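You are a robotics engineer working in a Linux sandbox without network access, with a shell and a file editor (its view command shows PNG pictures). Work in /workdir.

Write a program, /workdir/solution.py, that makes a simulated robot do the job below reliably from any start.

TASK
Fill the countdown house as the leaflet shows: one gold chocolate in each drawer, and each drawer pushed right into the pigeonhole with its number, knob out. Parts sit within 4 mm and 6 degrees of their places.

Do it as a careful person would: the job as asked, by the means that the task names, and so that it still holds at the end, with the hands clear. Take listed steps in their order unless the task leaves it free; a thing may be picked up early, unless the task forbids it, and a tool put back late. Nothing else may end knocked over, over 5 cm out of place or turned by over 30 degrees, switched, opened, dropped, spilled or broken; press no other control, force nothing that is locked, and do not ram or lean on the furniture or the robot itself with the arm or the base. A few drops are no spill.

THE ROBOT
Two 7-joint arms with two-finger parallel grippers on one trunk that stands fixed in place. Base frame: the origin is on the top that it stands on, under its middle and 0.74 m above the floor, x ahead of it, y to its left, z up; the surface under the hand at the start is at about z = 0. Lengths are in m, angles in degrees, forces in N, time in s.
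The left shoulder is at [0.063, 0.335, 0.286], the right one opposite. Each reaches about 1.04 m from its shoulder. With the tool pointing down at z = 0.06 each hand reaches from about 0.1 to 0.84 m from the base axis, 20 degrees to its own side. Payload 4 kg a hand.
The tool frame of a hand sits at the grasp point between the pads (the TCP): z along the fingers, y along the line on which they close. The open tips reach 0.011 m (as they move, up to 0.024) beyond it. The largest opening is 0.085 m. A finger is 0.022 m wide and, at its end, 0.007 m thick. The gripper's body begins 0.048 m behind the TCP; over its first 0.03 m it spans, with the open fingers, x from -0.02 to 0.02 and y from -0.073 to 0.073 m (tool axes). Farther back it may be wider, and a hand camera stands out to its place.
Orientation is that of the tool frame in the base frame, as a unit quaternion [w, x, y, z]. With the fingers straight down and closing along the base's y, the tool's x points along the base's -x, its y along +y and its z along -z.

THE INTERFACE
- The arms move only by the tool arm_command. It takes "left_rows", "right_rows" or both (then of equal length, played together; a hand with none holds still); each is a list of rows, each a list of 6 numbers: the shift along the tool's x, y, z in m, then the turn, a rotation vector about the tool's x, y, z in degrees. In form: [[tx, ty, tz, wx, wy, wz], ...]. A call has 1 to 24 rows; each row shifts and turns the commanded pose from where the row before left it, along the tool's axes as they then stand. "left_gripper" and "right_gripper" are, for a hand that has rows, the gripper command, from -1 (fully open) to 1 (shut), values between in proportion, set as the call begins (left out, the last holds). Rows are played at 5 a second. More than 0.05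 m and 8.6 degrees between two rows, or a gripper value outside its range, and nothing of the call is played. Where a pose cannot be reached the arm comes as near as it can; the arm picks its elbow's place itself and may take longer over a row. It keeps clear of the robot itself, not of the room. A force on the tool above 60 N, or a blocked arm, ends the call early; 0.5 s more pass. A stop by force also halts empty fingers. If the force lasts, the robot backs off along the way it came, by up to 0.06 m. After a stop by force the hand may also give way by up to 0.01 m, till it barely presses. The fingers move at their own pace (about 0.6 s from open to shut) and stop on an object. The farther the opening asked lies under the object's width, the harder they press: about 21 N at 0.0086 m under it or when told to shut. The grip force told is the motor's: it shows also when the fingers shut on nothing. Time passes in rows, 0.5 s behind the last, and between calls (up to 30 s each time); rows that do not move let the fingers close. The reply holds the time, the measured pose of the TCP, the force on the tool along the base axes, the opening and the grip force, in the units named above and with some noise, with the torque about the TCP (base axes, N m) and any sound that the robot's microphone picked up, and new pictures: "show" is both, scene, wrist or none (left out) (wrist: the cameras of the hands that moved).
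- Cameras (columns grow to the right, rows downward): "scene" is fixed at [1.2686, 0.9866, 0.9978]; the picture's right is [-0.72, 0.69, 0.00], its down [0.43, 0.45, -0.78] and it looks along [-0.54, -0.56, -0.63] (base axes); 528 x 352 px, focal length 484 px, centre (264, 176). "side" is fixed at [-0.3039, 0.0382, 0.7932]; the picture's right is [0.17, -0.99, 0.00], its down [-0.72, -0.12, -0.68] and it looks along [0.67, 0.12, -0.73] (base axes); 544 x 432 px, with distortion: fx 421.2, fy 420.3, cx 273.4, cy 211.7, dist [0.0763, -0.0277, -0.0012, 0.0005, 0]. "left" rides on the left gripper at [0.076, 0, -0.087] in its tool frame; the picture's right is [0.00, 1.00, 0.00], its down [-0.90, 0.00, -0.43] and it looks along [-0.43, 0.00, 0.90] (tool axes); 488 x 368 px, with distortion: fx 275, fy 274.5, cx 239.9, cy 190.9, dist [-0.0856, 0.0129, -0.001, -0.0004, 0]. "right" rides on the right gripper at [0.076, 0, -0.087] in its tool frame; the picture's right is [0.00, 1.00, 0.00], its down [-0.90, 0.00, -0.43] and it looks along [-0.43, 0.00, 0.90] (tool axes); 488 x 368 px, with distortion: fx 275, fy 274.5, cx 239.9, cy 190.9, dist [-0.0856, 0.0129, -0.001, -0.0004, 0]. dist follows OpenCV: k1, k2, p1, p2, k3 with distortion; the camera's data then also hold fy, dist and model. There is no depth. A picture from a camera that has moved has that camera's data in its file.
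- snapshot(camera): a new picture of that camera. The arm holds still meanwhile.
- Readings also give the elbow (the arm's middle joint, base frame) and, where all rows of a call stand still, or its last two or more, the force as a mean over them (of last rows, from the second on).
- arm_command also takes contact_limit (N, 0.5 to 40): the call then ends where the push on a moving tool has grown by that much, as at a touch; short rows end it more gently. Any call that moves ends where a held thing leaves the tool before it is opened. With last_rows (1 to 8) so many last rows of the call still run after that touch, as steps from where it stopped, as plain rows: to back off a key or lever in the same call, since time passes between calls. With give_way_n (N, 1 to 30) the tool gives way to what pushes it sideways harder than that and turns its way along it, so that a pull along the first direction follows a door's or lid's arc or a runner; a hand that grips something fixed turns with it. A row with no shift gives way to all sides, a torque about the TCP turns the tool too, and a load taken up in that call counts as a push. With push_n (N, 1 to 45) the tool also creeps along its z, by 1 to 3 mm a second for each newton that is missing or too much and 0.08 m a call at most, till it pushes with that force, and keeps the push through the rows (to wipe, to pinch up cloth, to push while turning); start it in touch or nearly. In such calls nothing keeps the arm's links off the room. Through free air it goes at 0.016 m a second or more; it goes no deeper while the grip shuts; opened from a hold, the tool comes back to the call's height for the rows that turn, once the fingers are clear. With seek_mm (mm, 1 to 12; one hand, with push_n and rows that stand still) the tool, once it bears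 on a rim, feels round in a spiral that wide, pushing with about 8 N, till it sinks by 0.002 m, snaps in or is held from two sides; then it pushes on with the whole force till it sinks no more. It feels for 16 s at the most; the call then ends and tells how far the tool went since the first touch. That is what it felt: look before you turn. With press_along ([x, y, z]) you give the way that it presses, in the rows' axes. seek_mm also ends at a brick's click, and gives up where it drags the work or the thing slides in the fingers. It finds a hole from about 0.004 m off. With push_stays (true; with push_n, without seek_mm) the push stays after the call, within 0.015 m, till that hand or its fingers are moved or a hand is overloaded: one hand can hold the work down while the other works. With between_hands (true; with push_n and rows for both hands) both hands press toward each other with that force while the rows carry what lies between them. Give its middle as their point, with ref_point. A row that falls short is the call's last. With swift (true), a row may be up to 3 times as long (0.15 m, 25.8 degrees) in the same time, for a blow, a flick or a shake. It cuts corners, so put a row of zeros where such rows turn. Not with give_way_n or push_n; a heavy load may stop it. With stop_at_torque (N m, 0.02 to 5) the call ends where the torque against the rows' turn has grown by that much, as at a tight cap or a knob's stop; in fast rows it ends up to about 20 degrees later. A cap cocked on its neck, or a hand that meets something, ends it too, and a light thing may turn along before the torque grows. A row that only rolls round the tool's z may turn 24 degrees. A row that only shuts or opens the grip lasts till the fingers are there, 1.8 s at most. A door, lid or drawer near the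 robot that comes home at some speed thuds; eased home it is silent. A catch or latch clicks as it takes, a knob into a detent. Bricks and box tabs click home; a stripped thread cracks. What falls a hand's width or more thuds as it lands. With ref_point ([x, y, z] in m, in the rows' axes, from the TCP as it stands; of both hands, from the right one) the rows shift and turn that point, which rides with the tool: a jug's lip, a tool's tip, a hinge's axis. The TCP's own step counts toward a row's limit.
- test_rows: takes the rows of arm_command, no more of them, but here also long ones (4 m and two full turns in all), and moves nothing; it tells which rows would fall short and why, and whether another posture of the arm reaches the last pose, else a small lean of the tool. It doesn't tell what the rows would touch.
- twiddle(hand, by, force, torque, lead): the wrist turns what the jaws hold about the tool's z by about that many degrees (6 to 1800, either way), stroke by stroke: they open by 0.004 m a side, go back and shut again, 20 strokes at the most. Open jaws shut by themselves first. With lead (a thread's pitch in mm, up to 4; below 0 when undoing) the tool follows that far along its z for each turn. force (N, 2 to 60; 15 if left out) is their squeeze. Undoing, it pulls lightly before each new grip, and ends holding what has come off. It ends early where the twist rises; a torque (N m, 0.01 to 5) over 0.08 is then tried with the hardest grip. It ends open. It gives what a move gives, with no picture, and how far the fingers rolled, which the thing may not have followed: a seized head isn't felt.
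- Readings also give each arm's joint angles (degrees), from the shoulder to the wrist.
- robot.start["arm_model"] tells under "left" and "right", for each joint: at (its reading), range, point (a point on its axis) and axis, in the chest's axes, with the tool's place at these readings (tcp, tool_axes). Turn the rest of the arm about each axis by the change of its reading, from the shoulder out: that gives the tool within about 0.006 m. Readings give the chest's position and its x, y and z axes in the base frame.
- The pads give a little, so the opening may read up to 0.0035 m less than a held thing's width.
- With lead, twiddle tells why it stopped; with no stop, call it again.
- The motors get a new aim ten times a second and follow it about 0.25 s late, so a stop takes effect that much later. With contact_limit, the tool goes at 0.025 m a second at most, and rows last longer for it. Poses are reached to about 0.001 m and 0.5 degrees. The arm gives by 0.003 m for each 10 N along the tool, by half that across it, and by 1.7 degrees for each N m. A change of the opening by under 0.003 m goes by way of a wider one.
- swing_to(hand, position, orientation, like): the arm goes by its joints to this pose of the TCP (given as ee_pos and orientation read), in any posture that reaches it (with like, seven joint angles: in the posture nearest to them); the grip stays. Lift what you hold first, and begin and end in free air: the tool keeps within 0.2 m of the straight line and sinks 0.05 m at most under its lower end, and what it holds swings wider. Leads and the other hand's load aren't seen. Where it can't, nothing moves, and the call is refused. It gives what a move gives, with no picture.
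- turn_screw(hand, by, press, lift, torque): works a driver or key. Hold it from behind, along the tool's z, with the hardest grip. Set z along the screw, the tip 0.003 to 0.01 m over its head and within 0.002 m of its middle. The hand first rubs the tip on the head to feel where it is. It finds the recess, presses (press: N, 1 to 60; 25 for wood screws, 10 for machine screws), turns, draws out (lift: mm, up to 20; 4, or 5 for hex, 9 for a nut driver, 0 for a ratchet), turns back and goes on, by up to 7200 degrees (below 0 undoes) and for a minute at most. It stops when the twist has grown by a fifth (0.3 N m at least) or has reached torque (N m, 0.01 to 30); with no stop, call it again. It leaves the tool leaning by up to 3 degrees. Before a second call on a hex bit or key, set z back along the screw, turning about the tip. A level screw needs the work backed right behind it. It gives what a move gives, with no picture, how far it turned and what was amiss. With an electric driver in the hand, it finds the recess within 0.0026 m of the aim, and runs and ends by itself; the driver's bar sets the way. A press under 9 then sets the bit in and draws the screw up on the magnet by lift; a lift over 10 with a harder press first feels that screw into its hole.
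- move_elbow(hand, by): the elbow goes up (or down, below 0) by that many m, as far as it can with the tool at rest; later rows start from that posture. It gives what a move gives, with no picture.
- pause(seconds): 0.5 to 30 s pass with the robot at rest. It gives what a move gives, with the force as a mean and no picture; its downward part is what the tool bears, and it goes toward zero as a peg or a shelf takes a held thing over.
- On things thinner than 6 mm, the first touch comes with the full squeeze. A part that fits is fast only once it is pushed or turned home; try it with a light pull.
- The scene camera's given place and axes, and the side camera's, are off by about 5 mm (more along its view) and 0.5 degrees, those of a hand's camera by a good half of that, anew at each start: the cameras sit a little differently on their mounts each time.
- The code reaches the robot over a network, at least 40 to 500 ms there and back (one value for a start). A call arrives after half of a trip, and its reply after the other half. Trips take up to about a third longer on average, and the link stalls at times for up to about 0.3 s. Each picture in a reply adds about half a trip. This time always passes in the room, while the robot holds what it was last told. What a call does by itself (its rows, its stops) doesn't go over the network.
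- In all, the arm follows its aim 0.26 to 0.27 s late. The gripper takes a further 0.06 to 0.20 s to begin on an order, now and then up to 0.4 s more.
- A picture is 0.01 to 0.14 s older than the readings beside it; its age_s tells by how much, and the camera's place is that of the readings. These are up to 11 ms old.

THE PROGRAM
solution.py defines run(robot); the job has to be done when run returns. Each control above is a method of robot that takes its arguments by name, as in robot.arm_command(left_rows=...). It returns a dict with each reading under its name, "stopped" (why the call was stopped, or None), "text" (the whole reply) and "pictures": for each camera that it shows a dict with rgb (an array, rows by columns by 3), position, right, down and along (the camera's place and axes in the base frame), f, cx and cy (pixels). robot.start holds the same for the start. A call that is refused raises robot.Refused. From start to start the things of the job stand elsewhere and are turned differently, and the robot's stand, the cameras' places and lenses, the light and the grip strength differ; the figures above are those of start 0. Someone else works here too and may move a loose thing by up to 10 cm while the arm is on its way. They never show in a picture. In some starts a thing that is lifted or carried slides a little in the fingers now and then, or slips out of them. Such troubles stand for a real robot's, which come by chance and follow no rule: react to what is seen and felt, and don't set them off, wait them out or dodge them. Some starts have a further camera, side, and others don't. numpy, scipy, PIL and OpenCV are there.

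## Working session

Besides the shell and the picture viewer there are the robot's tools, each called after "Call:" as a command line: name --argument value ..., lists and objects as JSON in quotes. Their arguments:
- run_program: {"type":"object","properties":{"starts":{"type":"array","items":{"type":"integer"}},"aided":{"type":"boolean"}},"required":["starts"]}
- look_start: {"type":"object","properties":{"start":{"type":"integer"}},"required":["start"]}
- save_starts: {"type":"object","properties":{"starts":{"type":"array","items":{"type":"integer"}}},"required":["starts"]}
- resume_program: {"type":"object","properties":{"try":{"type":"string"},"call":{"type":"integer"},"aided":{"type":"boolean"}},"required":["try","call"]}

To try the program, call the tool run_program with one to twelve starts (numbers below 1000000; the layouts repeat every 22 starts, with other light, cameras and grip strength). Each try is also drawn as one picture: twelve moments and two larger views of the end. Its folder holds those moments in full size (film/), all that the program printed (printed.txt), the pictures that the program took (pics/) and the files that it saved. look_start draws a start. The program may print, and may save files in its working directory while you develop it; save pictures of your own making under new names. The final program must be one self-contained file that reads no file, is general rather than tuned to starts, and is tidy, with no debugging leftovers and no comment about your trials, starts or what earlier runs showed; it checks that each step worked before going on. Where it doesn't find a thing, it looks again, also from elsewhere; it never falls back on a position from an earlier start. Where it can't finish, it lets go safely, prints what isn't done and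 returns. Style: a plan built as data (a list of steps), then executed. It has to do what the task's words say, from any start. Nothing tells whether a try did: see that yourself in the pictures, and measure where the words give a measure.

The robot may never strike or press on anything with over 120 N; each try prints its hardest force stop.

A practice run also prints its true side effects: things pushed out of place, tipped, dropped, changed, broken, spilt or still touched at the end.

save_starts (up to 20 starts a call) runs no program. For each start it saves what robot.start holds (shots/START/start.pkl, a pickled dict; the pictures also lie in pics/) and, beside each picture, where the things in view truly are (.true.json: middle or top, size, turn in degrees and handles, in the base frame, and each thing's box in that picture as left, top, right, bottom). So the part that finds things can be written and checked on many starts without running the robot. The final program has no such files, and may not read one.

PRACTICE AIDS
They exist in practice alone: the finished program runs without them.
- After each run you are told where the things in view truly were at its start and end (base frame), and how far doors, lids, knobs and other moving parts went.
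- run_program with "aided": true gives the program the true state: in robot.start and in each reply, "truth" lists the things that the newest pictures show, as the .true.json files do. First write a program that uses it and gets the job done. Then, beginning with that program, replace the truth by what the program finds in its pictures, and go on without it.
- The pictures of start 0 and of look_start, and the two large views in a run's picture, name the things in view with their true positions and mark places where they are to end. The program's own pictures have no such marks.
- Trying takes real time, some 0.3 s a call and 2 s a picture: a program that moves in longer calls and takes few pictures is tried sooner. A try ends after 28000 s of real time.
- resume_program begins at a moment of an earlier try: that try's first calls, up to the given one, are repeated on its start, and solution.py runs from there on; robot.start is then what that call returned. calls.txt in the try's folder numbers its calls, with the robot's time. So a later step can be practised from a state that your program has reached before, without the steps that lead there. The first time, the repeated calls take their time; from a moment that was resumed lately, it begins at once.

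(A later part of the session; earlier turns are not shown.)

```bash
cd /workdir; cat src/p4_world.py src/p5_arms.py
```

```text
# ---------------------------------------------------------------- what is known of the table

TABLE = boxes(((-2000, 2000), (-2000, 2000), (-500, 0)))
CELL, CELLS, CORNER = 0.01, (130, 170), np.array([-0.2, -0.85])
CENTRED = 2.8 * MM          # how far a chocolate may lie from the middle of its drawer


class Setback(Exception):
    """A step did not work out; it is tried anew after another look."""


class Known(dict):
    """What is known of each thing; to need what isn't known is a setback."""

    def __missing__(self, name):
        raise Setback(f"{name} has been lost from sight")


def shape_of(name):
    return SHAPES[name.split()[0]]


def upright(pose):
    return pose[2, 2] > 0.98


class World:
    """Where the things were last seen, and which parts of the table are bare."""

    def __init__(self):
        self.poses = Known()        # of the things that stand on the table
        self.blur = {}              # how far off each of these poses may be
        self.filled = Known()       # the contents of each filled drawer
        self.staged = {}            # where each drawer was found to have room to be worked at
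        self.housed = {}            # how many millimetres each drawer in the house stands out
        self.fallen = set()         # the drawers that may lie tipped
        self.numbers = itertools.count()
        self.bare = np.zeros(CELLS, bool)

    def chocolates(self):
        return [name for name in self.poses if name.startswith("chocolate")]

    def good_chocolates(self):
        return [name for name in self.chocolates() if upright(self.poses[name])]

    def off_centre(self, colour):
        """The chocolate's offset from the middle of its drawer, in the drawer's axes."""
        return (self.filled[colour].pose - CHOCOLATE_PLACE)[:3, 3]

    def centred(self, colour):
        return colour in self.filled and np.linalg.norm(self.off_centre(colour)) <= CENTRED

    def forget(self, name):
        self.poses.pop(name, None)

    @contextmanager
    def supposing(self, name, pose):
        poses = self.poses
        self.poses = Known({**poses, name: pose})
        yield
        self.poses = poses

    def hole(self, colour):
        return self.poses["house"] @ pigeonhole(colour)

    def solids(self, *spared):
        poses = dict(self.poses)
        if "house" in poses:
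            poses.update({colour: in_hole(self.hole(colour), out) for colour, out in self.housed.items()})
        return sum((shape_of(name).blocks.at(pose) for name, pose in poses.items()
                    if name not in spared), NOTHING)

    def is_bare(self, points):
        cells = np.rint((points[:, :2] - CORNER) / CELL).astype(int)
        return self.bare[tuple(np.clip(cells, 0, np.subtract(CELLS, 1)).T)].all()

    def blur_of(self, view, pose):
        return max(view.doubt, 1 / view.scale(pose[:3, 3]))

    def note(self, name, pose, blur):
        """Take a pose unless a sharper picture has shown the thing at that same place."""
        if name in self.poses and blur > 1.5 * self.blur[name]:
            if np.linalg.norm(apply(pose - self.poses[name], shape_of(name).middle)) < 3 * blur + 3 * MM:
                return
        self.poses[name], self.blur[name] = pose, blur
        if upright(pose) and blur < 0.7 * MM:
            self.fallen.discard(name)

    def observe(self, view, hiders=NOTHING, held=None):
        for name in ("house", "leaflet") + COLOURS:
            if name not in self.housed and name != held:
                self.follow(view, name, hiders + self.solids(name))
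        for colour in COLOURS:
            if colour in self.poses and upright(self.poses[colour]):
                self.follow_contents(view, colour, hiders + self.solids(colour))
        self.follow_chocolates(view, hiders + self.solids(*self.chocolates()))
        cells = np.argwhere(np.ones(CELLS))
        points = np.c_[cells * CELL + CORNER, np.zeros(len(cells))]
        seen = np.flatnonzero(view.shows(points))
        seen = seen[~(hiders + self.solids()).grown(0.004 + view.doubt).hide(points[seen], view.eye)]
        if not view.doubt:
            self.bare.flat[seen] = view.read(view.paint("table"), view.project(points[seen]))

    def follow(self, view, name, hiders):
        """Bring a thing's pose up to date, or forget it where its place is seen to be empty."""
        known, share = self.poses.get(name), 0
        if known is not None:
            share = Sighting(view, SHAPES[name], known, 1.5, hiders).share
        if share >= 0.6 and upright(known):
            blur = self.blur_of(view, known)
            turns = (0,)
            if blur < 0.8 * self.blur[name] and self.blur[name] > (1 if name in COLOURS else 4) * MM:
                turns = (0, 90, 180, 270) if name in COLOURS else (0, 180)
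            find = find_again(view, name, known, hiders, turns)
            if find.holds(0.8 if name in self.fallen else 0.55, 0.55):
                return self.note(name, find.pose, blur)
        if name in COLOURS:
            find = find_drawer(view, name, UPRIGHT + TIPPED_DRAWER * (name in self.fallen), hiders)
        else:
            find = find_landmark(view, name, hiders) if known is None or share > 0.8 else None
        if find and (known is None or share > 0.8 or find.support > 0.75):
            self.note(name, find.pose, self.blur_of(view, find.pose))
        elif share > 0.8 and not view.doubt:
            self.forget(name)

    def follow_contents(self, view, colour, hiders):
        pose = self.poses[colour]
        if self.blur_of(view, pose) < 1.3 * MM and Find(view, SHAPES[colour], pose, hiders).holds(0.5):
            contents = Contents(view, pose, hiders)
            if contents.full and contents.doubt < 1.5 * self.filled.get(colour, contents).doubt:
                self.filled[colour] = contents
            elif contents.empty:
                self.filled.pop(colour, None)

    def follow_chocolates(self, view, hiders):
        unseen = self.chocolates()
        for pose in find_chocolates(view, hiders):
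            same = [name for name in unseen if apart(pose, self.poses[name])[0] < 0.021]
            name = same[0] if same else f"chocolate {next(self.numbers)}"
            unseen = [other for other in unseen if other != name]
            self.note(name, pose, self.blur_of(view, pose))
        for name in unseen if not view.doubt else ():
            find = Find(view, CHOCOLATE, self.poses[name], hiders)
            if find.share > 0.9 and find.paint < 0.4:
                self.forget(name)


# ---------------------------------------------------------------- the arms

SAFE_HEIGHT = 0.34          # of the tool point, for a swing above all things
JOINT_MARGINS = 9, 5        # what is kept clear of the joints' limits, as a rule and at need
STRAIGHT = 13               # the bend at which an elbow counts as stretched out
WRIST = 0.31                # from the wrist's middle to the tool point
MAST = rod((0, 0, 0), (-0.16, 0, 1.0), 0.03) + boxes(((-60, 70), (-75, 75), (0, 130)))


def pointing(azimuth, tilt=0.0):
    """The tool with its camera toward an azimuth and its fingers tilted that way from down."""
    return turn(z=azimuth) @ turn(x=180) @ turn(y=tilt)


def looking(target, azimuth, tilt, distance):
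    """The tool pose that has a target in the middle of the picture's part above the fingers."""
    spot = apply(CAMERA, unit(np.array([0, -0.25, 1])) * distance)
    return shift(*target) @ pointing(azimuth, tilt) @ shift(*-spot)


@dataclass
class Leg:
    """A stretch of the tool's way, and what the hand and its load must keep clear of on it."""

    poses: list
    opening: float
    obstacles: Blocks
    margin: float = 2 * MM
    load: Blocks = NOTHING

    def gap(self):
        steps = self.poses[:1] + between(self.poses, 0.015)
        hand = fingers(self.opening) + HAND_BODY.grown(5 * MM)
        return min(hand.at(steps).gap(self.obstacles + TABLE),
                   self.load.at(steps).gap(self.obstacles)) - self.margin


class Arm:
    """The model of an arm, to try out moves before they are made."""

    def __init__(self, start, side):
        model = start["arm_model"][side]
        chest = shift(*start["chest position"])
        chest[:3, :3] = np.transpose(start["chest axes"])
        self.zero, self.range = np.array(model["at"]), np.array(model["range"], float)
        self.range[3, 0] = STRAIGHT
        self.points = apply(chest, model["point"])
        self.axes = unit(np.array(model["axis"]) @ chest[:3, :3].T)
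        self.tool = chest @ shift(*model["tcp"])
        self.tool[:3, :3] = chest[:3, :3] @ Rotation.from_matrix(
            np.transpose(model["tool_axes"])).as_matrix()
        self.twists = np.zeros((7, 4, 4))
        self.twists[:, :3, :3] = np.cross(np.eye(3), self.axes[:, None])
        self.twists[:, :3, 3] = np.cross(self.points, self.axes)
        self.shoulder, elbow, wrist = self.points[[1, 3, 5]]
        upper, fore = unit(elbow - self.shoulder), unit(wrist - elbow)
        self.rods = {2: rod(self.shoulder + 0.16 * upper, elbow + 0.05 * upper, 0.05),
                     4: rod(elbow, wrist + 0.04 * fore, 0.045),
                     5: rod(wrist, apply(self.tool, (0, 0, -0.17)), 0.042)}
        self.column = post(48, 340).at(shift(*self.points[0, :2]))
        self.span = np.linalg.norm(np.diff(self.points[[1, 3, 5]], axis=0), axis=1)
        self.margin = JOINT_MARGINS[0]
        self.set_park(0)

    def set_park(self, azimuth):
        """Where the hand waits, high above the table, and the posture for that."""
        self.park = on_table(*self.shoulder[:2], azimuth) @ shift(0.34 + abs(azimuth) * 0.002, 0, 0.45)
        self.park = self.park @ pointing(0)
        self.parked = next(self.postures(self.park))

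    def frames(self, posture):
        """How each link has moved from where the model shows it."""
        angles = np.radians(posture - self.zero)[:, None, None]
        turns = (np.eye(4) + self.twists * np.sin(angles)
                 + self.twists @ self.twists * (1 - np.cos(angles)))
        return np.array(list(itertools.accumulate(turns, np.matmul)))

    def links(self, postures):
        frames = np.array([self.frames(posture) for posture in postures])
        return sum((link.at(frames[:, joint]) for joint, link in self.rods.items()), NOTHING)

    def body(self, posture):
        hand = (HAND_BODY + fingers(0.085)).at(self.frames(posture)[6] @ self.tool)
        return self.links([posture]) + hand

    def reach(self, pose, posture, swivel=None):
        """The posture for a pose that is nearest to the given one; `swivel` sets the elbow aside."""
        aside = unit(np.cross(UP, apply(pose, (0, 0, -WRIST)) - self.shoulder))
        for _ in range(40):
            frames = self.frames(posture)
            tool = frames[6] @ self.tool
            axes = (frames[:, :3, :3] @ self.axes[..., None])[..., 0]
            points = (frames[:, :3, :3] @ self.points[..., None])[..., 0] + frames[:, :3, 3]
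            twist = cv2.Rodrigues(pose[:3, :3] @ tool[:3, :3].T)[0][:, 0]
            error = np.r_[pose[:3, 3] - tool[:3, 3], 0.3 * twist]
            slopes = np.c_[np.cross(axes, tool[:3, 3] - points), 0.3 * axes].T
            if swivel is not None:
                error = np.r_[error, swivel - (points[3] - self.shoulder) @ aside]
                lever = np.cross(axes, points[3] - points) @ aside
                slopes = np.vstack([slopes, lever * (np.arange(7) < 3)])
            if np.linalg.norm(error) < 0.5 * MM:
                return posture
            change = np.degrees(slopes.T @ np.linalg.solve(
                slopes @ slopes.T + 3e-4 * np.eye(len(error)), error))
            posture = posture + change * min(1, 25 / np.abs(change).max())
        return None

    def allows(self, posture, margin=None):
        margin = self.margin if margin is None else margin
        return posture is not None and ((self.range[:, 0] + margin < posture).all()
                                        and (posture < self.range[:, 1] - margin).all())

    def postures(self, pose):
        """Postures with the elbow up that reach a pose, the plainest first."""
        wrist = apply(pose, (0, 0, -WRIST)) - self.shoulder
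        bend = (wrist @ wrist - self.span @ self.span) / (2 * self.span.prod())
        if not np.cos(np.radians(self.range[3, 1] - self.margin)) < bend < 1:
            return
        ahead = np.cross(self.axes[1], UP)
        azimuth = np.degrees(np.arctan2(wrist[1], wrist[0]) - np.arctan2(ahead[1], ahead[0]))
        seed = np.array([wrap(self.zero[0] + azimuth * self.axes[0, 2]), 25, 0, 80, 0, 70, 0])
        for flip in (False, True):
            for swivel in (0, 0.07, -0.07, 0.14, -0.14, 0.21, -0.21):
                posture = self.reach(pose, seed, swivel)
                if posture is not None and flip:
                    other = posture * (1, 1, 1, 1, 1, -1, 1) + (0, 0, 0, 0, 180, 0, 180)
                    posture = self.reach(pose, other, swivel)
                if posture is not None and self.allows(wrap(posture)):
                    yield wrap(posture)

    def follow(self, poses, posture, obstacles, margin=None):
        """Whether the arm gets through these poses, within its joints' ranges and clear of things."""
        path = [posture]
        for pose in between(poses):
            path.append(self.reach(pose, path[-1]))
            if not self.allows(path[-1], margin) or np.abs(path[-1] - path[-2]).max() > 25:
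                return False
        upper = self.rods[2].at([inverse(frames[6] @ self.tool) @ frames[2]
                                 for frames in map(self.frames, path)])
        return min(self.links(path).gap(obstacles + TABLE), upper.gap(HAND_BODY)) > 0.008

    def aloft(self, pose):
        """The pose set upright, raised above all things and at a distance that suits the arm."""
        top = turn(*unit(np.cross(UP, pose[:3, 2])) * tilt_of(-pose[:3, 2])) @ pose
        outward = (apply(pose, (0, 0, -WRIST)) - self.shoulder) * (1, 1, 0)
        top[:3, 3] = self.shoulder + unit(outward) * np.clip(np.linalg.norm(outward), 0.27, 0.55)
        top[2, 3] = SAFE_HEIGHT
        return top


class Hand:
    """Commands and readings of one hand. `reading` is shared with the other hand."""

    def __init__(self, robot, reading, side):
        self.robot, self.reading, self.side = robot, reading, side
        self.arm = Arm(robot.start, side)
        self.mount = None           # of its camera, once that is calibrated
        self.carry = None           # what it is carrying
        self.trail = []             # the poses it has gone through with that

    @property
    def pose(self):
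        w, x, y, z = self.reading[f"{self.side}_orientation"]
        pose = shift(*self.reading[f"{self.side}_ee_pos"])
        pose[:3, :3] = Rotation.from_quat([x, y, z, w]).as_matrix()
        return pose

    @property
    def posture(self):
        return np.array(self.reading[f"{self.side}_joint angles"], float)

    @property
    def opening(self):
        return self.reading[f"{self.side}_opening"]

    @property
    def squeeze(self):
        return self.reading[f"{self.side}_grip_force"]

    def holds(self, grip):
        return -0.004 < self.opening - grip.width < 0.003 and self.squeeze > 2

    def call(self, control, **arguments):
        try:
            self.reading.update(control(**arguments))
        except self.robot.Refused as refusal:
            raise Setback(f"a move was refused: {refusal}") from None
        return self.reading.get("stopped")

    def play(self, rows, opening=None, touch=None, press=None):
        """Play rows, and two still ones to let the arm settle."""
        arguments = {f"{self.side}_rows": rows + [[0.0] * 6] * 2, "contact_limit": touch, "push_n": press}
        if opening is not None:
            arguments[f"{self.side}_gripper"] = float(np.clip(1 - opening / 0.0425, -1, 1))
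        return self.call(self.robot.arm_command,
                         **{name: value for name, value in arguments.items() if value is not None})

    def grip(self, opening):
        self.play([], opening)

    def glide(self, poses, stride=0.04, **manner):
        """Go through poses on straight lines; tells why the move stopped early, if it did."""
        steps = [self.pose] + between([self.pose] + poses, stride)
        rows = [np.r_[(inverse(a) @ b)[:3, 3], turn_between(a, b)].tolist()
                for a, b in zip(steps, steps[1:])]
        for first in range(0, len(rows), 22):
            if stopped := self.play(rows[first:first + 22], **manner):
                self.trail += steps[:np.argmin([apart(step, self.pose)[0] for step in steps])]
                return stopped
        self.trail += steps
        return None

    def move(self, *poses, **manner):
        self.arrived(poses[-1], self.glide(list(poses), **manner))

    def swing(self, pose, posture):
        """Swing by the joints; the robot may need more than one go to find a way."""
        x, y, z, w = Rotation.from_matrix(pose[:3, :3]).as_quat().tolist()
        for _ in range(3):
            with suppress(self.robot.Refused):
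                self.reading.update(self.robot.swing_to(
                    hand=self.side, position=pose[:3, 3].tolist(), orientation=[w, x, y, z],
                    like=posture.tolist()))
                return self.arrived(pose, self.reading["stopped"])
        raise Setback(f"the {self.side} arm finds no way to swing")

    def arrived(self, pose, stopped):
        distance, angle = apart(self.pose, pose)
        if stopped or distance > 10 * MM or angle > 3:
            raise Setback(stopped.split(";")[0] if stopped else f"the {self.side} hand fell short")

    def view(self):
        self.call(self.robot.snapshot, camera=self.side)
        return View(self.reading["pictures"][self.side],
                    np.eye(4) if self.mount is None else self.mount, self.opening)
```

```bash
cd /workdir; cat src/p6_station.py src/p7_plans.py
```

```text
# ---------------------------------------------------------------- the robot at its table

class Station:
    """The two hands and what they know: looking around, and getting to places safely."""

    def __init__(self, robot):
        self.robot, self.world = robot, World()
        reading = dict(robot.start)
        self.hands = [Hand(robot, reading, side) for side in HANDS]
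        self.busy = None            # the hand that moved last

    def other(self, hand):
        return self.hands[hand is self.hands[0]]

    def backward(self):
        """The way toward the wall that the house and the leaflet turn their backs on."""
        return unit(sum((pose[:3, 1] for name, pose in self.world.poses.items()
                         if name in ("house", "leaflet")), np.zeros(3)))

    def choose_parks(self):
        """Let each hand wait away from the other where the room is open on its side."""
        x, y, _ = -self.backward()
        for hand, limits in zip(self.hands, ((0, 70), (-70, 0))):
            hand.arm.set_park(np.clip(np.degrees(np.arctan2(y, x)), *limits))

    def fixtures(self, hand):
        """What a hand must avoid besides the things: the robot itself and the room behind them."""
        idle, back = self.other(hand).arm, self.backward()
        blocks = MAST + hand.arm.column + idle.column + idle.body(idle.parked).grown(0.015)
        if back.any():
            limit = max(arm.shoulder @ back for arm in (hand.arm, idle)) + 0.16
            frame = shift(*back * limit) @ turn(z=np.degrees(np.arctan2(back[1], back[0])))
            blocks += boxes(((0, 500), (-1500, 1500), (0, 1500)), frame=frame)
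        return blocks

    def room(self, hand, *spared):
        return self.world.solids(*spared) + self.fixtures(hand)

    def posture_through(self, hand, legs, room):
        """A posture at the first pose of these legs from which the arm gets through all of them."""
        poses = [pose for leg in legs for pose in leg.poses]
        return next((posture for posture in hand.arm.postures(poses[0])
                     if hand.arm.follow(poses, posture, room)), None)

    def robot_blocks(self, *spared):
        return sum((hand.arm.column + (NOTHING if hand in spared else hand.arm.body(hand.posture))
                    for hand in self.hands), MAST)

    def rise(self, hand):
        """Draw a hand out from among the things, by the way with the most room that the arm can go."""
        room, untried = self.room(hand), list(range(5))
        while hand.pose[2, 3] < SAFE_HEIGHT - 0.02:
            pose = hand.pose
            inward = shift(*unit((hand.arm.shoulder - pose[:3, 3]) * (1, 1, 0)) * 0.04)
            ways = [[pose, clear, hand.arm.aloft(clear)] for clear in (
                pose, pose @ shift(z=-0.04), raised(pose, 0.05), raised(pose, 0.15),
                inward @ raised(pose, 0.06))]

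            def merit(index):
                gap = Leg(between(ways[index], 0.015)[1:], hand.opening, room).gap()
                return gap > 0, hand.arm.follow(ways[index], hand.posture, NOTHING, 0), round(gap, 2)

            if not untried:
                raise Setback(f"the {hand.side} hand can't be drawn clear")
            untried.remove(best := max(untried, key=merit))
            hand.glide(ways[best][1:])

    def park(self, hand):
        if apart(hand.pose, hand.arm.park)[0] > 0.01:
            self.rise(hand)
            hand.swing(hand.arm.park, hand.arm.parked)

    def swing(self, hand, pose, posture):
        self.park(self.other(hand))
        self.rise(hand)
        self.busy = hand
        hand.swing(pose, posture)

    def look(self, hand, held=None, load=NOTHING):
        view = hand.view()
        view.hiders = self.robot_blocks(hand) + load
        self.world.observe(view, view.hiders, held)
        return view

    def visit(self, hand, poses):
        """Take a picture from the first of these poses that the hand can get to."""
        room = self.room(hand)
        for pose in poses:
            top = hand.arm.aloft(pose) if pose[2, 3] < SAFE_HEIGHT else pose
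            leg = Leg([top, pose], hand.opening, room, 0.025)
            posture = self.posture_through(hand, [leg], room) if leg.gap() >= 0 else None
            if posture is not None:
                self.swing(hand, top, posture)
                if top is not pose:
                    hand.move(pose)
                return self.look(hand)
        return None

    def look_at(self, target, distance=0.45, aside=0):
        """Look down on a place with the nearer hand."""
        for hand in sorted(self.hands, key=lambda hand: np.linalg.norm(hand.arm.shoulder - target)):
            x, y, _ = target - hand.arm.shoulder
            ahead = np.degrees(np.arctan2(y, x)) + aside
            view = self.visit(hand, (looking(target, ahead + angle, tilt, distance)
                                     for angle in (0, 40, -40) for tilt in (12, 25, 0, -15, 38)))
            if view:
                return view
        return None

    def sightings(self, hand, target, distance, azimuths):
        """Look at a place from several sides; which things each picture shows, and where."""
        world, seen = self.world, []
        for azimuth in azimuths:
            known = dict(world.poses)
            view = self.visit(hand, (looking(target, azimuth + angle, tilt, distance)
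                                     for angle in (0, 25, -25, 45) for tilt in (15, 30, 0, -15)))
            for name, pose in {**known, **world.poses}.items() if view else ():
                hiders = view.hiders + world.solids(name)
                if name in COLOURS + ("house",) and Find(view, SHAPES[name], pose, hiders).share > 0.5:
                    find = find_unplaced(view, SHAPES[name], find_again(view, name, pose, hiders).pose, hiders)
                    if find.holds(0.65, 0.5):
                        seen.append((view, name, find.pose, hiders))
        return seen

    def calibrate(self, hand):
        """Find where a hand's camera sits, from pictures of the same things from all round and close by."""
        house, shoulder = self.world.poses["house"], hand.arm.shoulder
        target = apply(house, (0, -0.1, 0.05))
        outward = (target - shoulder) * (1, 1, 0)
        target = target - unit(outward) * max(np.linalg.norm(outward) - 0.46, 0)
        seen = self.sightings(hand, target, 0.36, yaw_of(house) + np.array([90, 0, 270, 180]))
        if len({id(view) for view, *_ in seen}) < 2:
            raise Setback(f"too little was seen to calibrate the {hand.side} camera")
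        hand.mount = calibrate(seen)
        drawers = [apply(pose, DRAWER.middle) for name, pose in self.world.poses.items() if name in COLOURS]
        if drawers:
            target = min(drawers, key=lambda middle: np.linalg.norm(middle - shoulder))
            x, y, _ = target - shoulder
            azimuths = np.degrees(np.arctan2(y, x)) + np.array([0, 120])
            hand.mount = calibrate(seen + self.sightings(hand, target, 0.2, azimuths))


# ---------------------------------------------------------------- carrying things

@dataclass
class Grip:
    """A hold on a thing: the tool's pose in the thing's frame, and the opening there."""

    tool: np.ndarray
    width: float
    play: float             # how much wider the fingers come
    squeeze: float          # how much narrower they are told to shut
    slack: float            # how much wider they draw back
    cost: float = 0.0

    @classmethod
    def at(cls, tips, attitude, width, *rest):
        return cls(shift(*tips) @ attitude @ shift(z=-fingertip(width)), width, *rest)

    def approach(self, pose):
        """The tool's poses on its way to a thing: to look, close by, and round it."""
        grasp = pose @ self.tool
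        hover = grasp @ shift(z=-0.062)
        return [raised(hover, max(0, 0.092 - hover[2, 3])), grasp @ shift(z=-0.028), grasp]


@dataclass
class Carry:
    """How a hand takes a thing to a goal. `ending` leads from a pose for a look to that goal."""

    hand: Hand
    name: str
    grip: Grip
    ending: list
    height: float = 0.0
    detour: tuple = (0, 0, 0)
    posture: np.ndarray = None
    start: np.ndarray = None

    def way(self, start):
        lifted, lead = raised(start, self.height), self.ending[0]
        over = raised(lead, self.height - shape_of(self.name).lowest(lead))
        return [lifted, shift(*self.detour) @ blend(lifted, over, 0.5), over, lead]

    @property
    def kind(self):
        return self.name, self.hand.side, tuple(self.grip.tool.round(1).flat)


# Heights of a carry, and detours away from the house's front.
CARRY_WAYS = [(0.02, 0), (0.02, 0.06), (0.02, -0.05), (0.02, 0.12), (0.056, 0), (0.056, 0.08),
              (0.056, -0.06), (0.056, 0.16), (0.1, 0), (0.1, 0.16), (0.16, 0), (0.28, 0)]
# Holds on the knob for sliding a drawer in: the camera's side, the hand's tilt, its roll round the
# knob, and how many millimetres the drawer still stands out where the hand would meet the house.
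SLIDES = [(90, tilt, roll, out) for roll in (0, 12, -12, 20, -20)
          for tilt, out in ((55, 0), (47, 0), (41, 12), (35, 20))]
STRAINED_SLIDES = [(270, -25, 0, 10), (270, -20, 0, 20), (270, -17, 0, 26)]
# For righting a tipped thing: how far the hand leans when it grips, and how far it then turns.
RIGHTINGS = [(40, 90), (25, 85), (10, 72), (0, 58)]
FILL_TILTS = (0, 14, -14, 26, -26)
RELEASE = 13.5 * MM         # how high above a drawer's floor the fingertips let a chocolate go


def at_knob(azimuth, tilt, roll, reach, sink):
    """Fingertips whose foremost edge is so far before the drawer and lowest edge so far under the knob's axis."""
    slant, axis = np.radians(abs(tilt)), shift(z=15 * MM) @ turn(y=roll)
    tips = np.array([0, -reach - 11 * np.cos(slant), 11 * np.sin(slant) - sink]) * MM
    return apply(axis, tips), turn(y=roll) @ pointing(azimuth, tilt)


def knob_grip(azimuth, tilt, roll):
    tips, attitude = at_knob(azimuth, tilt, roll, 1, 10 - abs(roll) / 6)
    return Grip.at(tips, attitude, KNOB_WIDTH, (20 - abs(roll) / 2) * MM, 0.014, 0.008)


def knob_push(azimuth, tilt, roll):
    """Shut fingers with their leading edge on the end of the knob."""
    tips, attitude = at_knob(azimuth, tilt, roll, 18, 22 * np.sin(np.radians(abs(tilt))))
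    return Grip.at(tips, attitude, 0.0, 0.0, 0.0, 0.0)


def drawer_grips():
    """Holds from above: across the drawer, along it, or on one of its walls."""
    holds = [((0, y, 20), 90, DRAWER_WIDTH, abs(y - 28) / 10) for y in (28, 18, 39)]
    holds += [((0, 28.5, 26), 0, DRAWER_LENGTH, 1.5), ((0, 55.5, 25), 0, 0.003, 5)]
    holds += [((x, 28.5, 25), 90, 0.003, 4) for x in (-23.5, 23.5)]
    for (tips, azimuth, width, cost), flip, tilt in itertools.product(
            holds, (0, 180), (0, 18, -18, 33, -33)):
        yield Grip.at(np.multiply(tips, MM), pointing(azimuth + flip, tilt), width, 0.011, 0.009,
                      0.008, cost + abs(tilt) / 15)


def chocolate_grip(attitude, tips=(0, 0, 7 * MM)):
    """A light hold: a firm one would crack the chocolate."""
    return Grip.at(tips, attitude, 0.0227, 0.017, 0.0032, 0.0)


def dome_grip(offset, side, tilt):
    """Fingertips astride a chocolate that lies so far from its place, in the frame of that place."""
    room = INSIDE - 14 * MM - np.abs(offset[:2])
    axis = room.argmax()
    width = np.clip(2 * room[axis], 0, 0.02)
    limits = INSIDE - 12 * MM
    limits[axis] -= 2 * MM + width / 2
    tips = np.r_[np.clip(offset[:2], -limits, limits), CHOCOLATE.height_at(width)]
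    return Grip.at(tips, pointing(side + 90 * (axis == 0), tilt), width, 0, 0, 0)


def righting_grip(name, attitude):
    """A hold on a tipped thing, with the tool's attitude given in the thing's frame."""
    if name not in COLOURS:
        return chocolate_grip(attitude, UP * 7 * MM + attitude[:3, 2] * 3 * MM)
    width = DRAWER_WIDTH if abs(attitude[0, 1]) > 0.7 else DRAWER_LENGTH
    return Grip.at(DRAWER.middle - attitude[:3, 2] * 11 * MM, attitude, width, 0.013, 0.009, 0.013)


def descent(goal, grip, high):
    """The way down to a goal, from a pose where the camera sees it past the fingers."""
    back = -unit((goal @ grip.tool)[:3, 0] * (1, 1, 0)) * 0.055
    return [shift(*back) @ raised(goal, high), raised(goal, high), goal]


class Planner(Station):
    """Chooses hands, holds and ways, by trying them out on the models."""

    def __init__(self, robot):
        super().__init__(robot)
        self.strained, self.failures = False, Counter()

    def planned(self, plan, trouble):
        """What `plan` gives with the plain holds and ample joint margins, or else with any."""
        for self.strained, margin in zip((False, True), JOINT_MARGINS):
            for hand in self.hands:
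                hand.arm.margin = margin
            if (result := plan()) is not None:
                return result
        raise Setback(trouble)

    @staticmethod
    def serves(hand, pose, grip, room):
        """Whether a hand can hold a thing at this pose at all."""
        return (Leg([pose @ grip.tool], grip.width, room, 0.5 * MM).gap() >= 0
                and next(hand.arm.postures(pose @ grip.tool), None) is not None)

    def rehearse(self, carry, start=None):
        """The carry with a way and a posture that do for all of it, or None."""
        hand, grip, blocks = carry.hand, carry.grip, shape_of(carry.name).blocks
        start = self.world.poses[carry.name] if start is None else start
        room, load = self.room(hand, carry.name), blocks.at(inverse(grip.tool))
        if not all(self.serves(hand, pose, grip, room) for pose in (start, carry.ending[-1])):
            return None
        approach, retreat = grip.approach(start), grip.approach(carry.ending[-1])[::-1]
        taking = [Leg([hand.arm.aloft(approach[0]), approach[0]], grip.width + grip.play, room, 0.008),
                  Leg(approach, grip.width + grip.play, room)]
        leaving = [Leg([pose @ grip.tool for pose in carry.ending], grip.width, room, 0),
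                   Leg(retreat + [hand.arm.aloft(retreat[-1])], grip.width + grip.slack, room, 0)]
        if any(leg.gap() < 0 for leg in taking[::-1] + leaving):
            return None
        for height, detour in CARRY_WAYS:
            carry = replace(carry, height=height, detour=-detour * self.world.poses["house"][:3, 1])
            way = [pose @ grip.tool for pose in carry.way(start)]
            moving = [Leg([approach[-1], way[0]], grip.width, room, -0.5 * MM, load),
                      Leg(way, grip.width, room + TABLE, 0.007, load)]
            if all(leg.gap() >= 0 for leg in moving):
                carry.posture = self.posture_through(hand, taking + moving + leaving, room)
                return None if carry.posture is None else carry
        return None

    def first(self, carries, start=None):
        """The first of these carries that works near the table and hasn't kept failing, or else any."""
        others = []
        for carry in filter(None, (self.rehearse(carry, start) for carry in carries)):
            if carry.height <= 0.1 and self.failures[carry.kind] < 2:
                return carry
            others.append(carry)
        return min(others, key=lambda carry: self.failures[carry.kind], default=None)

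    def hands_for(self, pose):
        return sorted(self.hands, key=lambda hand: np.linalg.norm(hand.arm.shoulder - pose[:3, 3]))

    def busy_first(self):
        return sorted(self.hands, key=lambda hand: hand is not self.busy)

    def slides(self, colour):
        hole = self.world.hole(colour)
        return [Carry(hand, colour, knob_grip(azimuth, tilt, roll),
                      [in_hole(hole, 68, 3.5), in_hole(hole, out, 1.5)])
                for azimuth, tilt, roll, out in SLIDES + self.strained * STRAINED_SLIDES
                for hand in self.hands_for(hole)]

    def first_touch(self, choices, spared):
        """The first (hand, hold, way) that works, with a posture if the hand has to swing there."""
        for hand, grip, way in choices:
            room = self.room(hand, spared)
            if (apart(hand.pose, way[0])[0] < 0.1
                    and Leg([hand.pose] + way, grip.width, room, -MM).gap() >= 0
                    and hand.arm.follow([hand.pose] + way, hand.posture, room)):
                return hand, grip, way, None
            leg = Leg([hand.arm.aloft(way[0])] + way, grip.width, room, -MM)
            if leg.gap() >= 0 and (posture := self.posture_through(hand, [leg], room)) is not None:
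                return hand, grip, way, posture
        return None

    def plan_push(self, colour):
        hole, out = self.world.hole(colour), self.world.housed[colour]
        places = [in_hole(hole, out + 25, 25), in_hole(hole, out + 10), hole]
        grips = [knob_push(*hold) for *hold, _ in SLIDES + STRAINED_SLIDES]
        return self.first_touch(
            ((hand, grip, [place @ grip.tool for place in places]) for hand in self.busy_first()
             for grip in sorted(grips, key=lambda grip: apart(hole @ grip.tool, hand.pose)[1])), colour)

    def plan_centring(self, colour):
        """Fingertips on the dome of a chocolate in its drawer, as far apart as the walls allow."""
        place, offset = self.world.poses[colour] @ CHOCOLATE_PLACE, self.world.off_centre(colour)
        choices = []
        for tilt, hand in itertools.product(FILL_TILTS, self.busy_first()):
            grips = [dome_grip(offset, side, tilt) for side in (0, 180)]
            choices += [(hand, grip, [pose @ grip.tool for pose in descent(place, grip, 0.042)])
                        for grip in sorted(grips, key=lambda grip: apart(place @ grip.tool, hand.pose)[1])]
        return self.first_touch(choices, colour)

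    def plan_fill(self, colour, drawer):
        world, ways = self.world, []
        place, walls = shift(*(drawer @ CHOCOLATE_PLACE)[:3, 3]), DRAWER.blocks.at(drawer)
        with world.supposing(colour, drawer):
            for hand, tilt, side in itertools.product(self.hands, FILL_TILTS, (0, 180)):
                grip = chocolate_grip(pointing(yaw_of(drawer) + side, tilt))
                goal = next(goal for goal in (raised(place, RELEASE + up * MM) for up in range(-7, 40))
                            if fingers(grip.width).at(goal @ grip.tool).gap(walls) > 0.8 * MM)
                ending = descent(goal, grip, 0.054 - goal[2, 3])
                if self.serves(hand, ending[-1], grip, self.room(hand)):
                    ways.append((hand, tilt, yaw_of(drawer) + side, ending))

            def cost(choice):
                name, spin, (hand, tilt, _, _) = choice
                return (abs(tilt) / 4 + abs(spin) / 40 + 8 * apart(world.poses[name], drawer)[0]
                        + 2 * (hand is not self.busy))

            choices = itertools.product(world.good_chocolates(), (0, 40, -40, 80, -80, 120, -120), ways)
            return self.first(Carry(hand, name, chocolate_grip(pointing(azimuth - spin, tilt)),
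                                    [pose @ turn(z=spin) for pose in ending])
                              for name, spin, (hand, tilt, azimuth, ending) in sorted(choices, key=cost))

    def effort(self, colour, pose, slides):
        """How far and high things must be carried to fill a drawer that stands so and slide it in."""
        world, slide = self.world, self.first(slides, pose)
        if slide:
            effort = apart(pose, world.hole(colour))[0] + 3 * slide.height
        else:
            effort = 1.5 if self.strained and not world.centred(colour) else np.inf
        if effort == np.inf or world.centred(colour):
            return effort
        if colour in world.filled:
            with world.supposing(colour, pose):
                return effort + (self.plan_centring(colour) is None)
        fill = self.plan_fill(colour, pose)
        return effort + 3 * fill.height if fill else np.inf

    def spots(self, name):
        """Bare places in front of the house, the handiest for a drawer first."""
        house, hole = self.world.poses["house"], pigeonhole(name) if name in COLOURS else np.eye(4)
        spots = itertools.product(np.arange(-0.3, 0.31, 0.03), np.arange(-0.17, -0.38, -0.02),
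                                  (0, 35, -35, 70, -70))
        others = self.world.solids(name)
        for spot in sorted(spots, key=lambda spot: np.hypot(spot[0] - hole[0, 3], spot[1] + 0.2)
                           + abs(spot[2]) * MM):
            pose = house @ on_table(*spot)
            if (self.world.is_bare(grid(range(-35, 36, 10), range(-35, 76, 10), (0,), pose))
                    and DRAWER.blocks.at(pose).gap(others) > 0.025):
                yield pose

    def plan_staging(self, colour, fetched):
        """A carry that takes a drawer to where the rest takes less effort; False if it may stay."""
        start = self.world.poses[colour]
        slides = [carry for carry in self.slides(colour) if all(
            self.serves(carry.hand, pose, carry.grip, self.room(carry.hand, colour))
            for pose in carry.ending)]
        effort = self.effort(colour, start, slides)
        if effort < (0.9 if fetched else 0.42):
            return False
        hole = self.world.hole(colour)
        goals = (pose for pose in itertools.islice(self.spots(colour), 200)
                 if apart(pose, hole)[0] < effort - 0.27 and self.effort(colour, pose, slides) < effort - 0.15)
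        goal = None
        for goal in itertools.islice(goals, 4):
            if carry := self.plan_fetch(colour, goal):
                return carry
        if effort < np.inf:
            return False
        if goal is not None:
            return self.plan_hop(colour, goal)
        return self.plan_freeing() if self.strained and colour not in self.world.filled else None

    def plan_freeing(self):
        """A carry that takes a chocolate out of a tight corner, to a bare place on the table."""
        places = [pose[:3, 3] for pose in itertools.islice(self.spots("chocolate"), 0, 120, 30)]

        def carries():
            for tilt, place, spin, name, azimuth, hand in itertools.product(
                    (0, 20, -20, 36, -36), places, (0, 70, -70), self.world.good_chocolates(),
                    range(0, 360, 30), self.hands):
                if np.linalg.norm(place - self.world.poses[name][:3, 3]) > 0.05:
                    goal = shift(*place) @ turn(z=spin)
                    grip = chocolate_grip(pointing(azimuth, tilt), UP * (7 + abs(tilt) / 12) * MM)
                    yield Carry(hand, name, grip, [raised(goal, 0.02), goal])

        return self.first(carries())

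    def plan_hop(self, colour, goal):
        """A carry that takes a drawer part of the way to a goal, for a new hold there."""
        start = self.world.poses[colour]
        nearer = [pose for pose in self.spots(colour) if apart(pose, goal)[0] < apart(start, goal)[0] - 0.1]
        nearer.sort(key=lambda pose: np.dot(apart(pose, start), (1, 0.002)))
        return next(filter(None, (self.plan_fetch(colour, pose) for pose in nearer[:24:3])), None)

    def plan_fetch(self, colour, goal):
        start, others = self.world.poses[colour], self.world.solids(colour)

        def cost(grip):
            gap = Leg(grip.approach(start)[1:], grip.width + grip.play, others).gap()
            return grip.cost + max(0, 0.005 - gap) / MM

        return self.first(Carry(hand, colour, grip, descent(goal, grip, 0.056))
                          for grip in sorted(drawer_grips(), key=cost)
                          for hand in self.hands_for(start))

    def plan_righting(self, name):
        """A carry that turns a tipped thing upright, or so far that it falls the rest of the way."""
        shape, start = shape_of(name), self.world.poses[name]
        middle, up = apply(start, shape.middle), start[:3, 2]
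        axis = unit(np.cross(up, UP)) if up[2] > -0.95 else start[:3, 0]
        azimuth = np.degrees(np.arctan2(axis[1], axis[0]))
        spots = {tuple(apply(pose, DRAWER.middle)[:2].round(1)): apply(pose, DRAWER.middle) * (1, 1, 0)
                 for pose in self.spots(name)}
        places = [np.r_[middle[:2], shape.lowest(start)]]
        places += sorted(spots.values(), key=lambda place: np.linalg.norm(place - middle))[:6]

        def carries():
            for (lean, angle), place, yaw, side, hand in itertools.product(
                    RIGHTINGS, places, (0, 50, -50, 100, -100), (90, -90), self.hands_for(start)):
                attitude = inverse(start) @ turn(*-axis * lean) @ pointing(azimuth + side)
                grip = righting_grip(name, shift(*-attitude[:3, 3]) @ attitude)
                goal = spun(spun(start, shape.middle, angle, axis), shape.middle, yaw)
                goal = shape.resting(shift(*place - middle) @ goal, place[2])
                lowest = fingers(grip.width).at(goal @ grip.tool).corners()[..., 2].min()
                goal = raised(goal, max(0, place[2] + 2 * MM - lowest))
                yield Carry(hand, name, grip, [raised(goal, 0.02), goal])

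        return self.first(carries())
```

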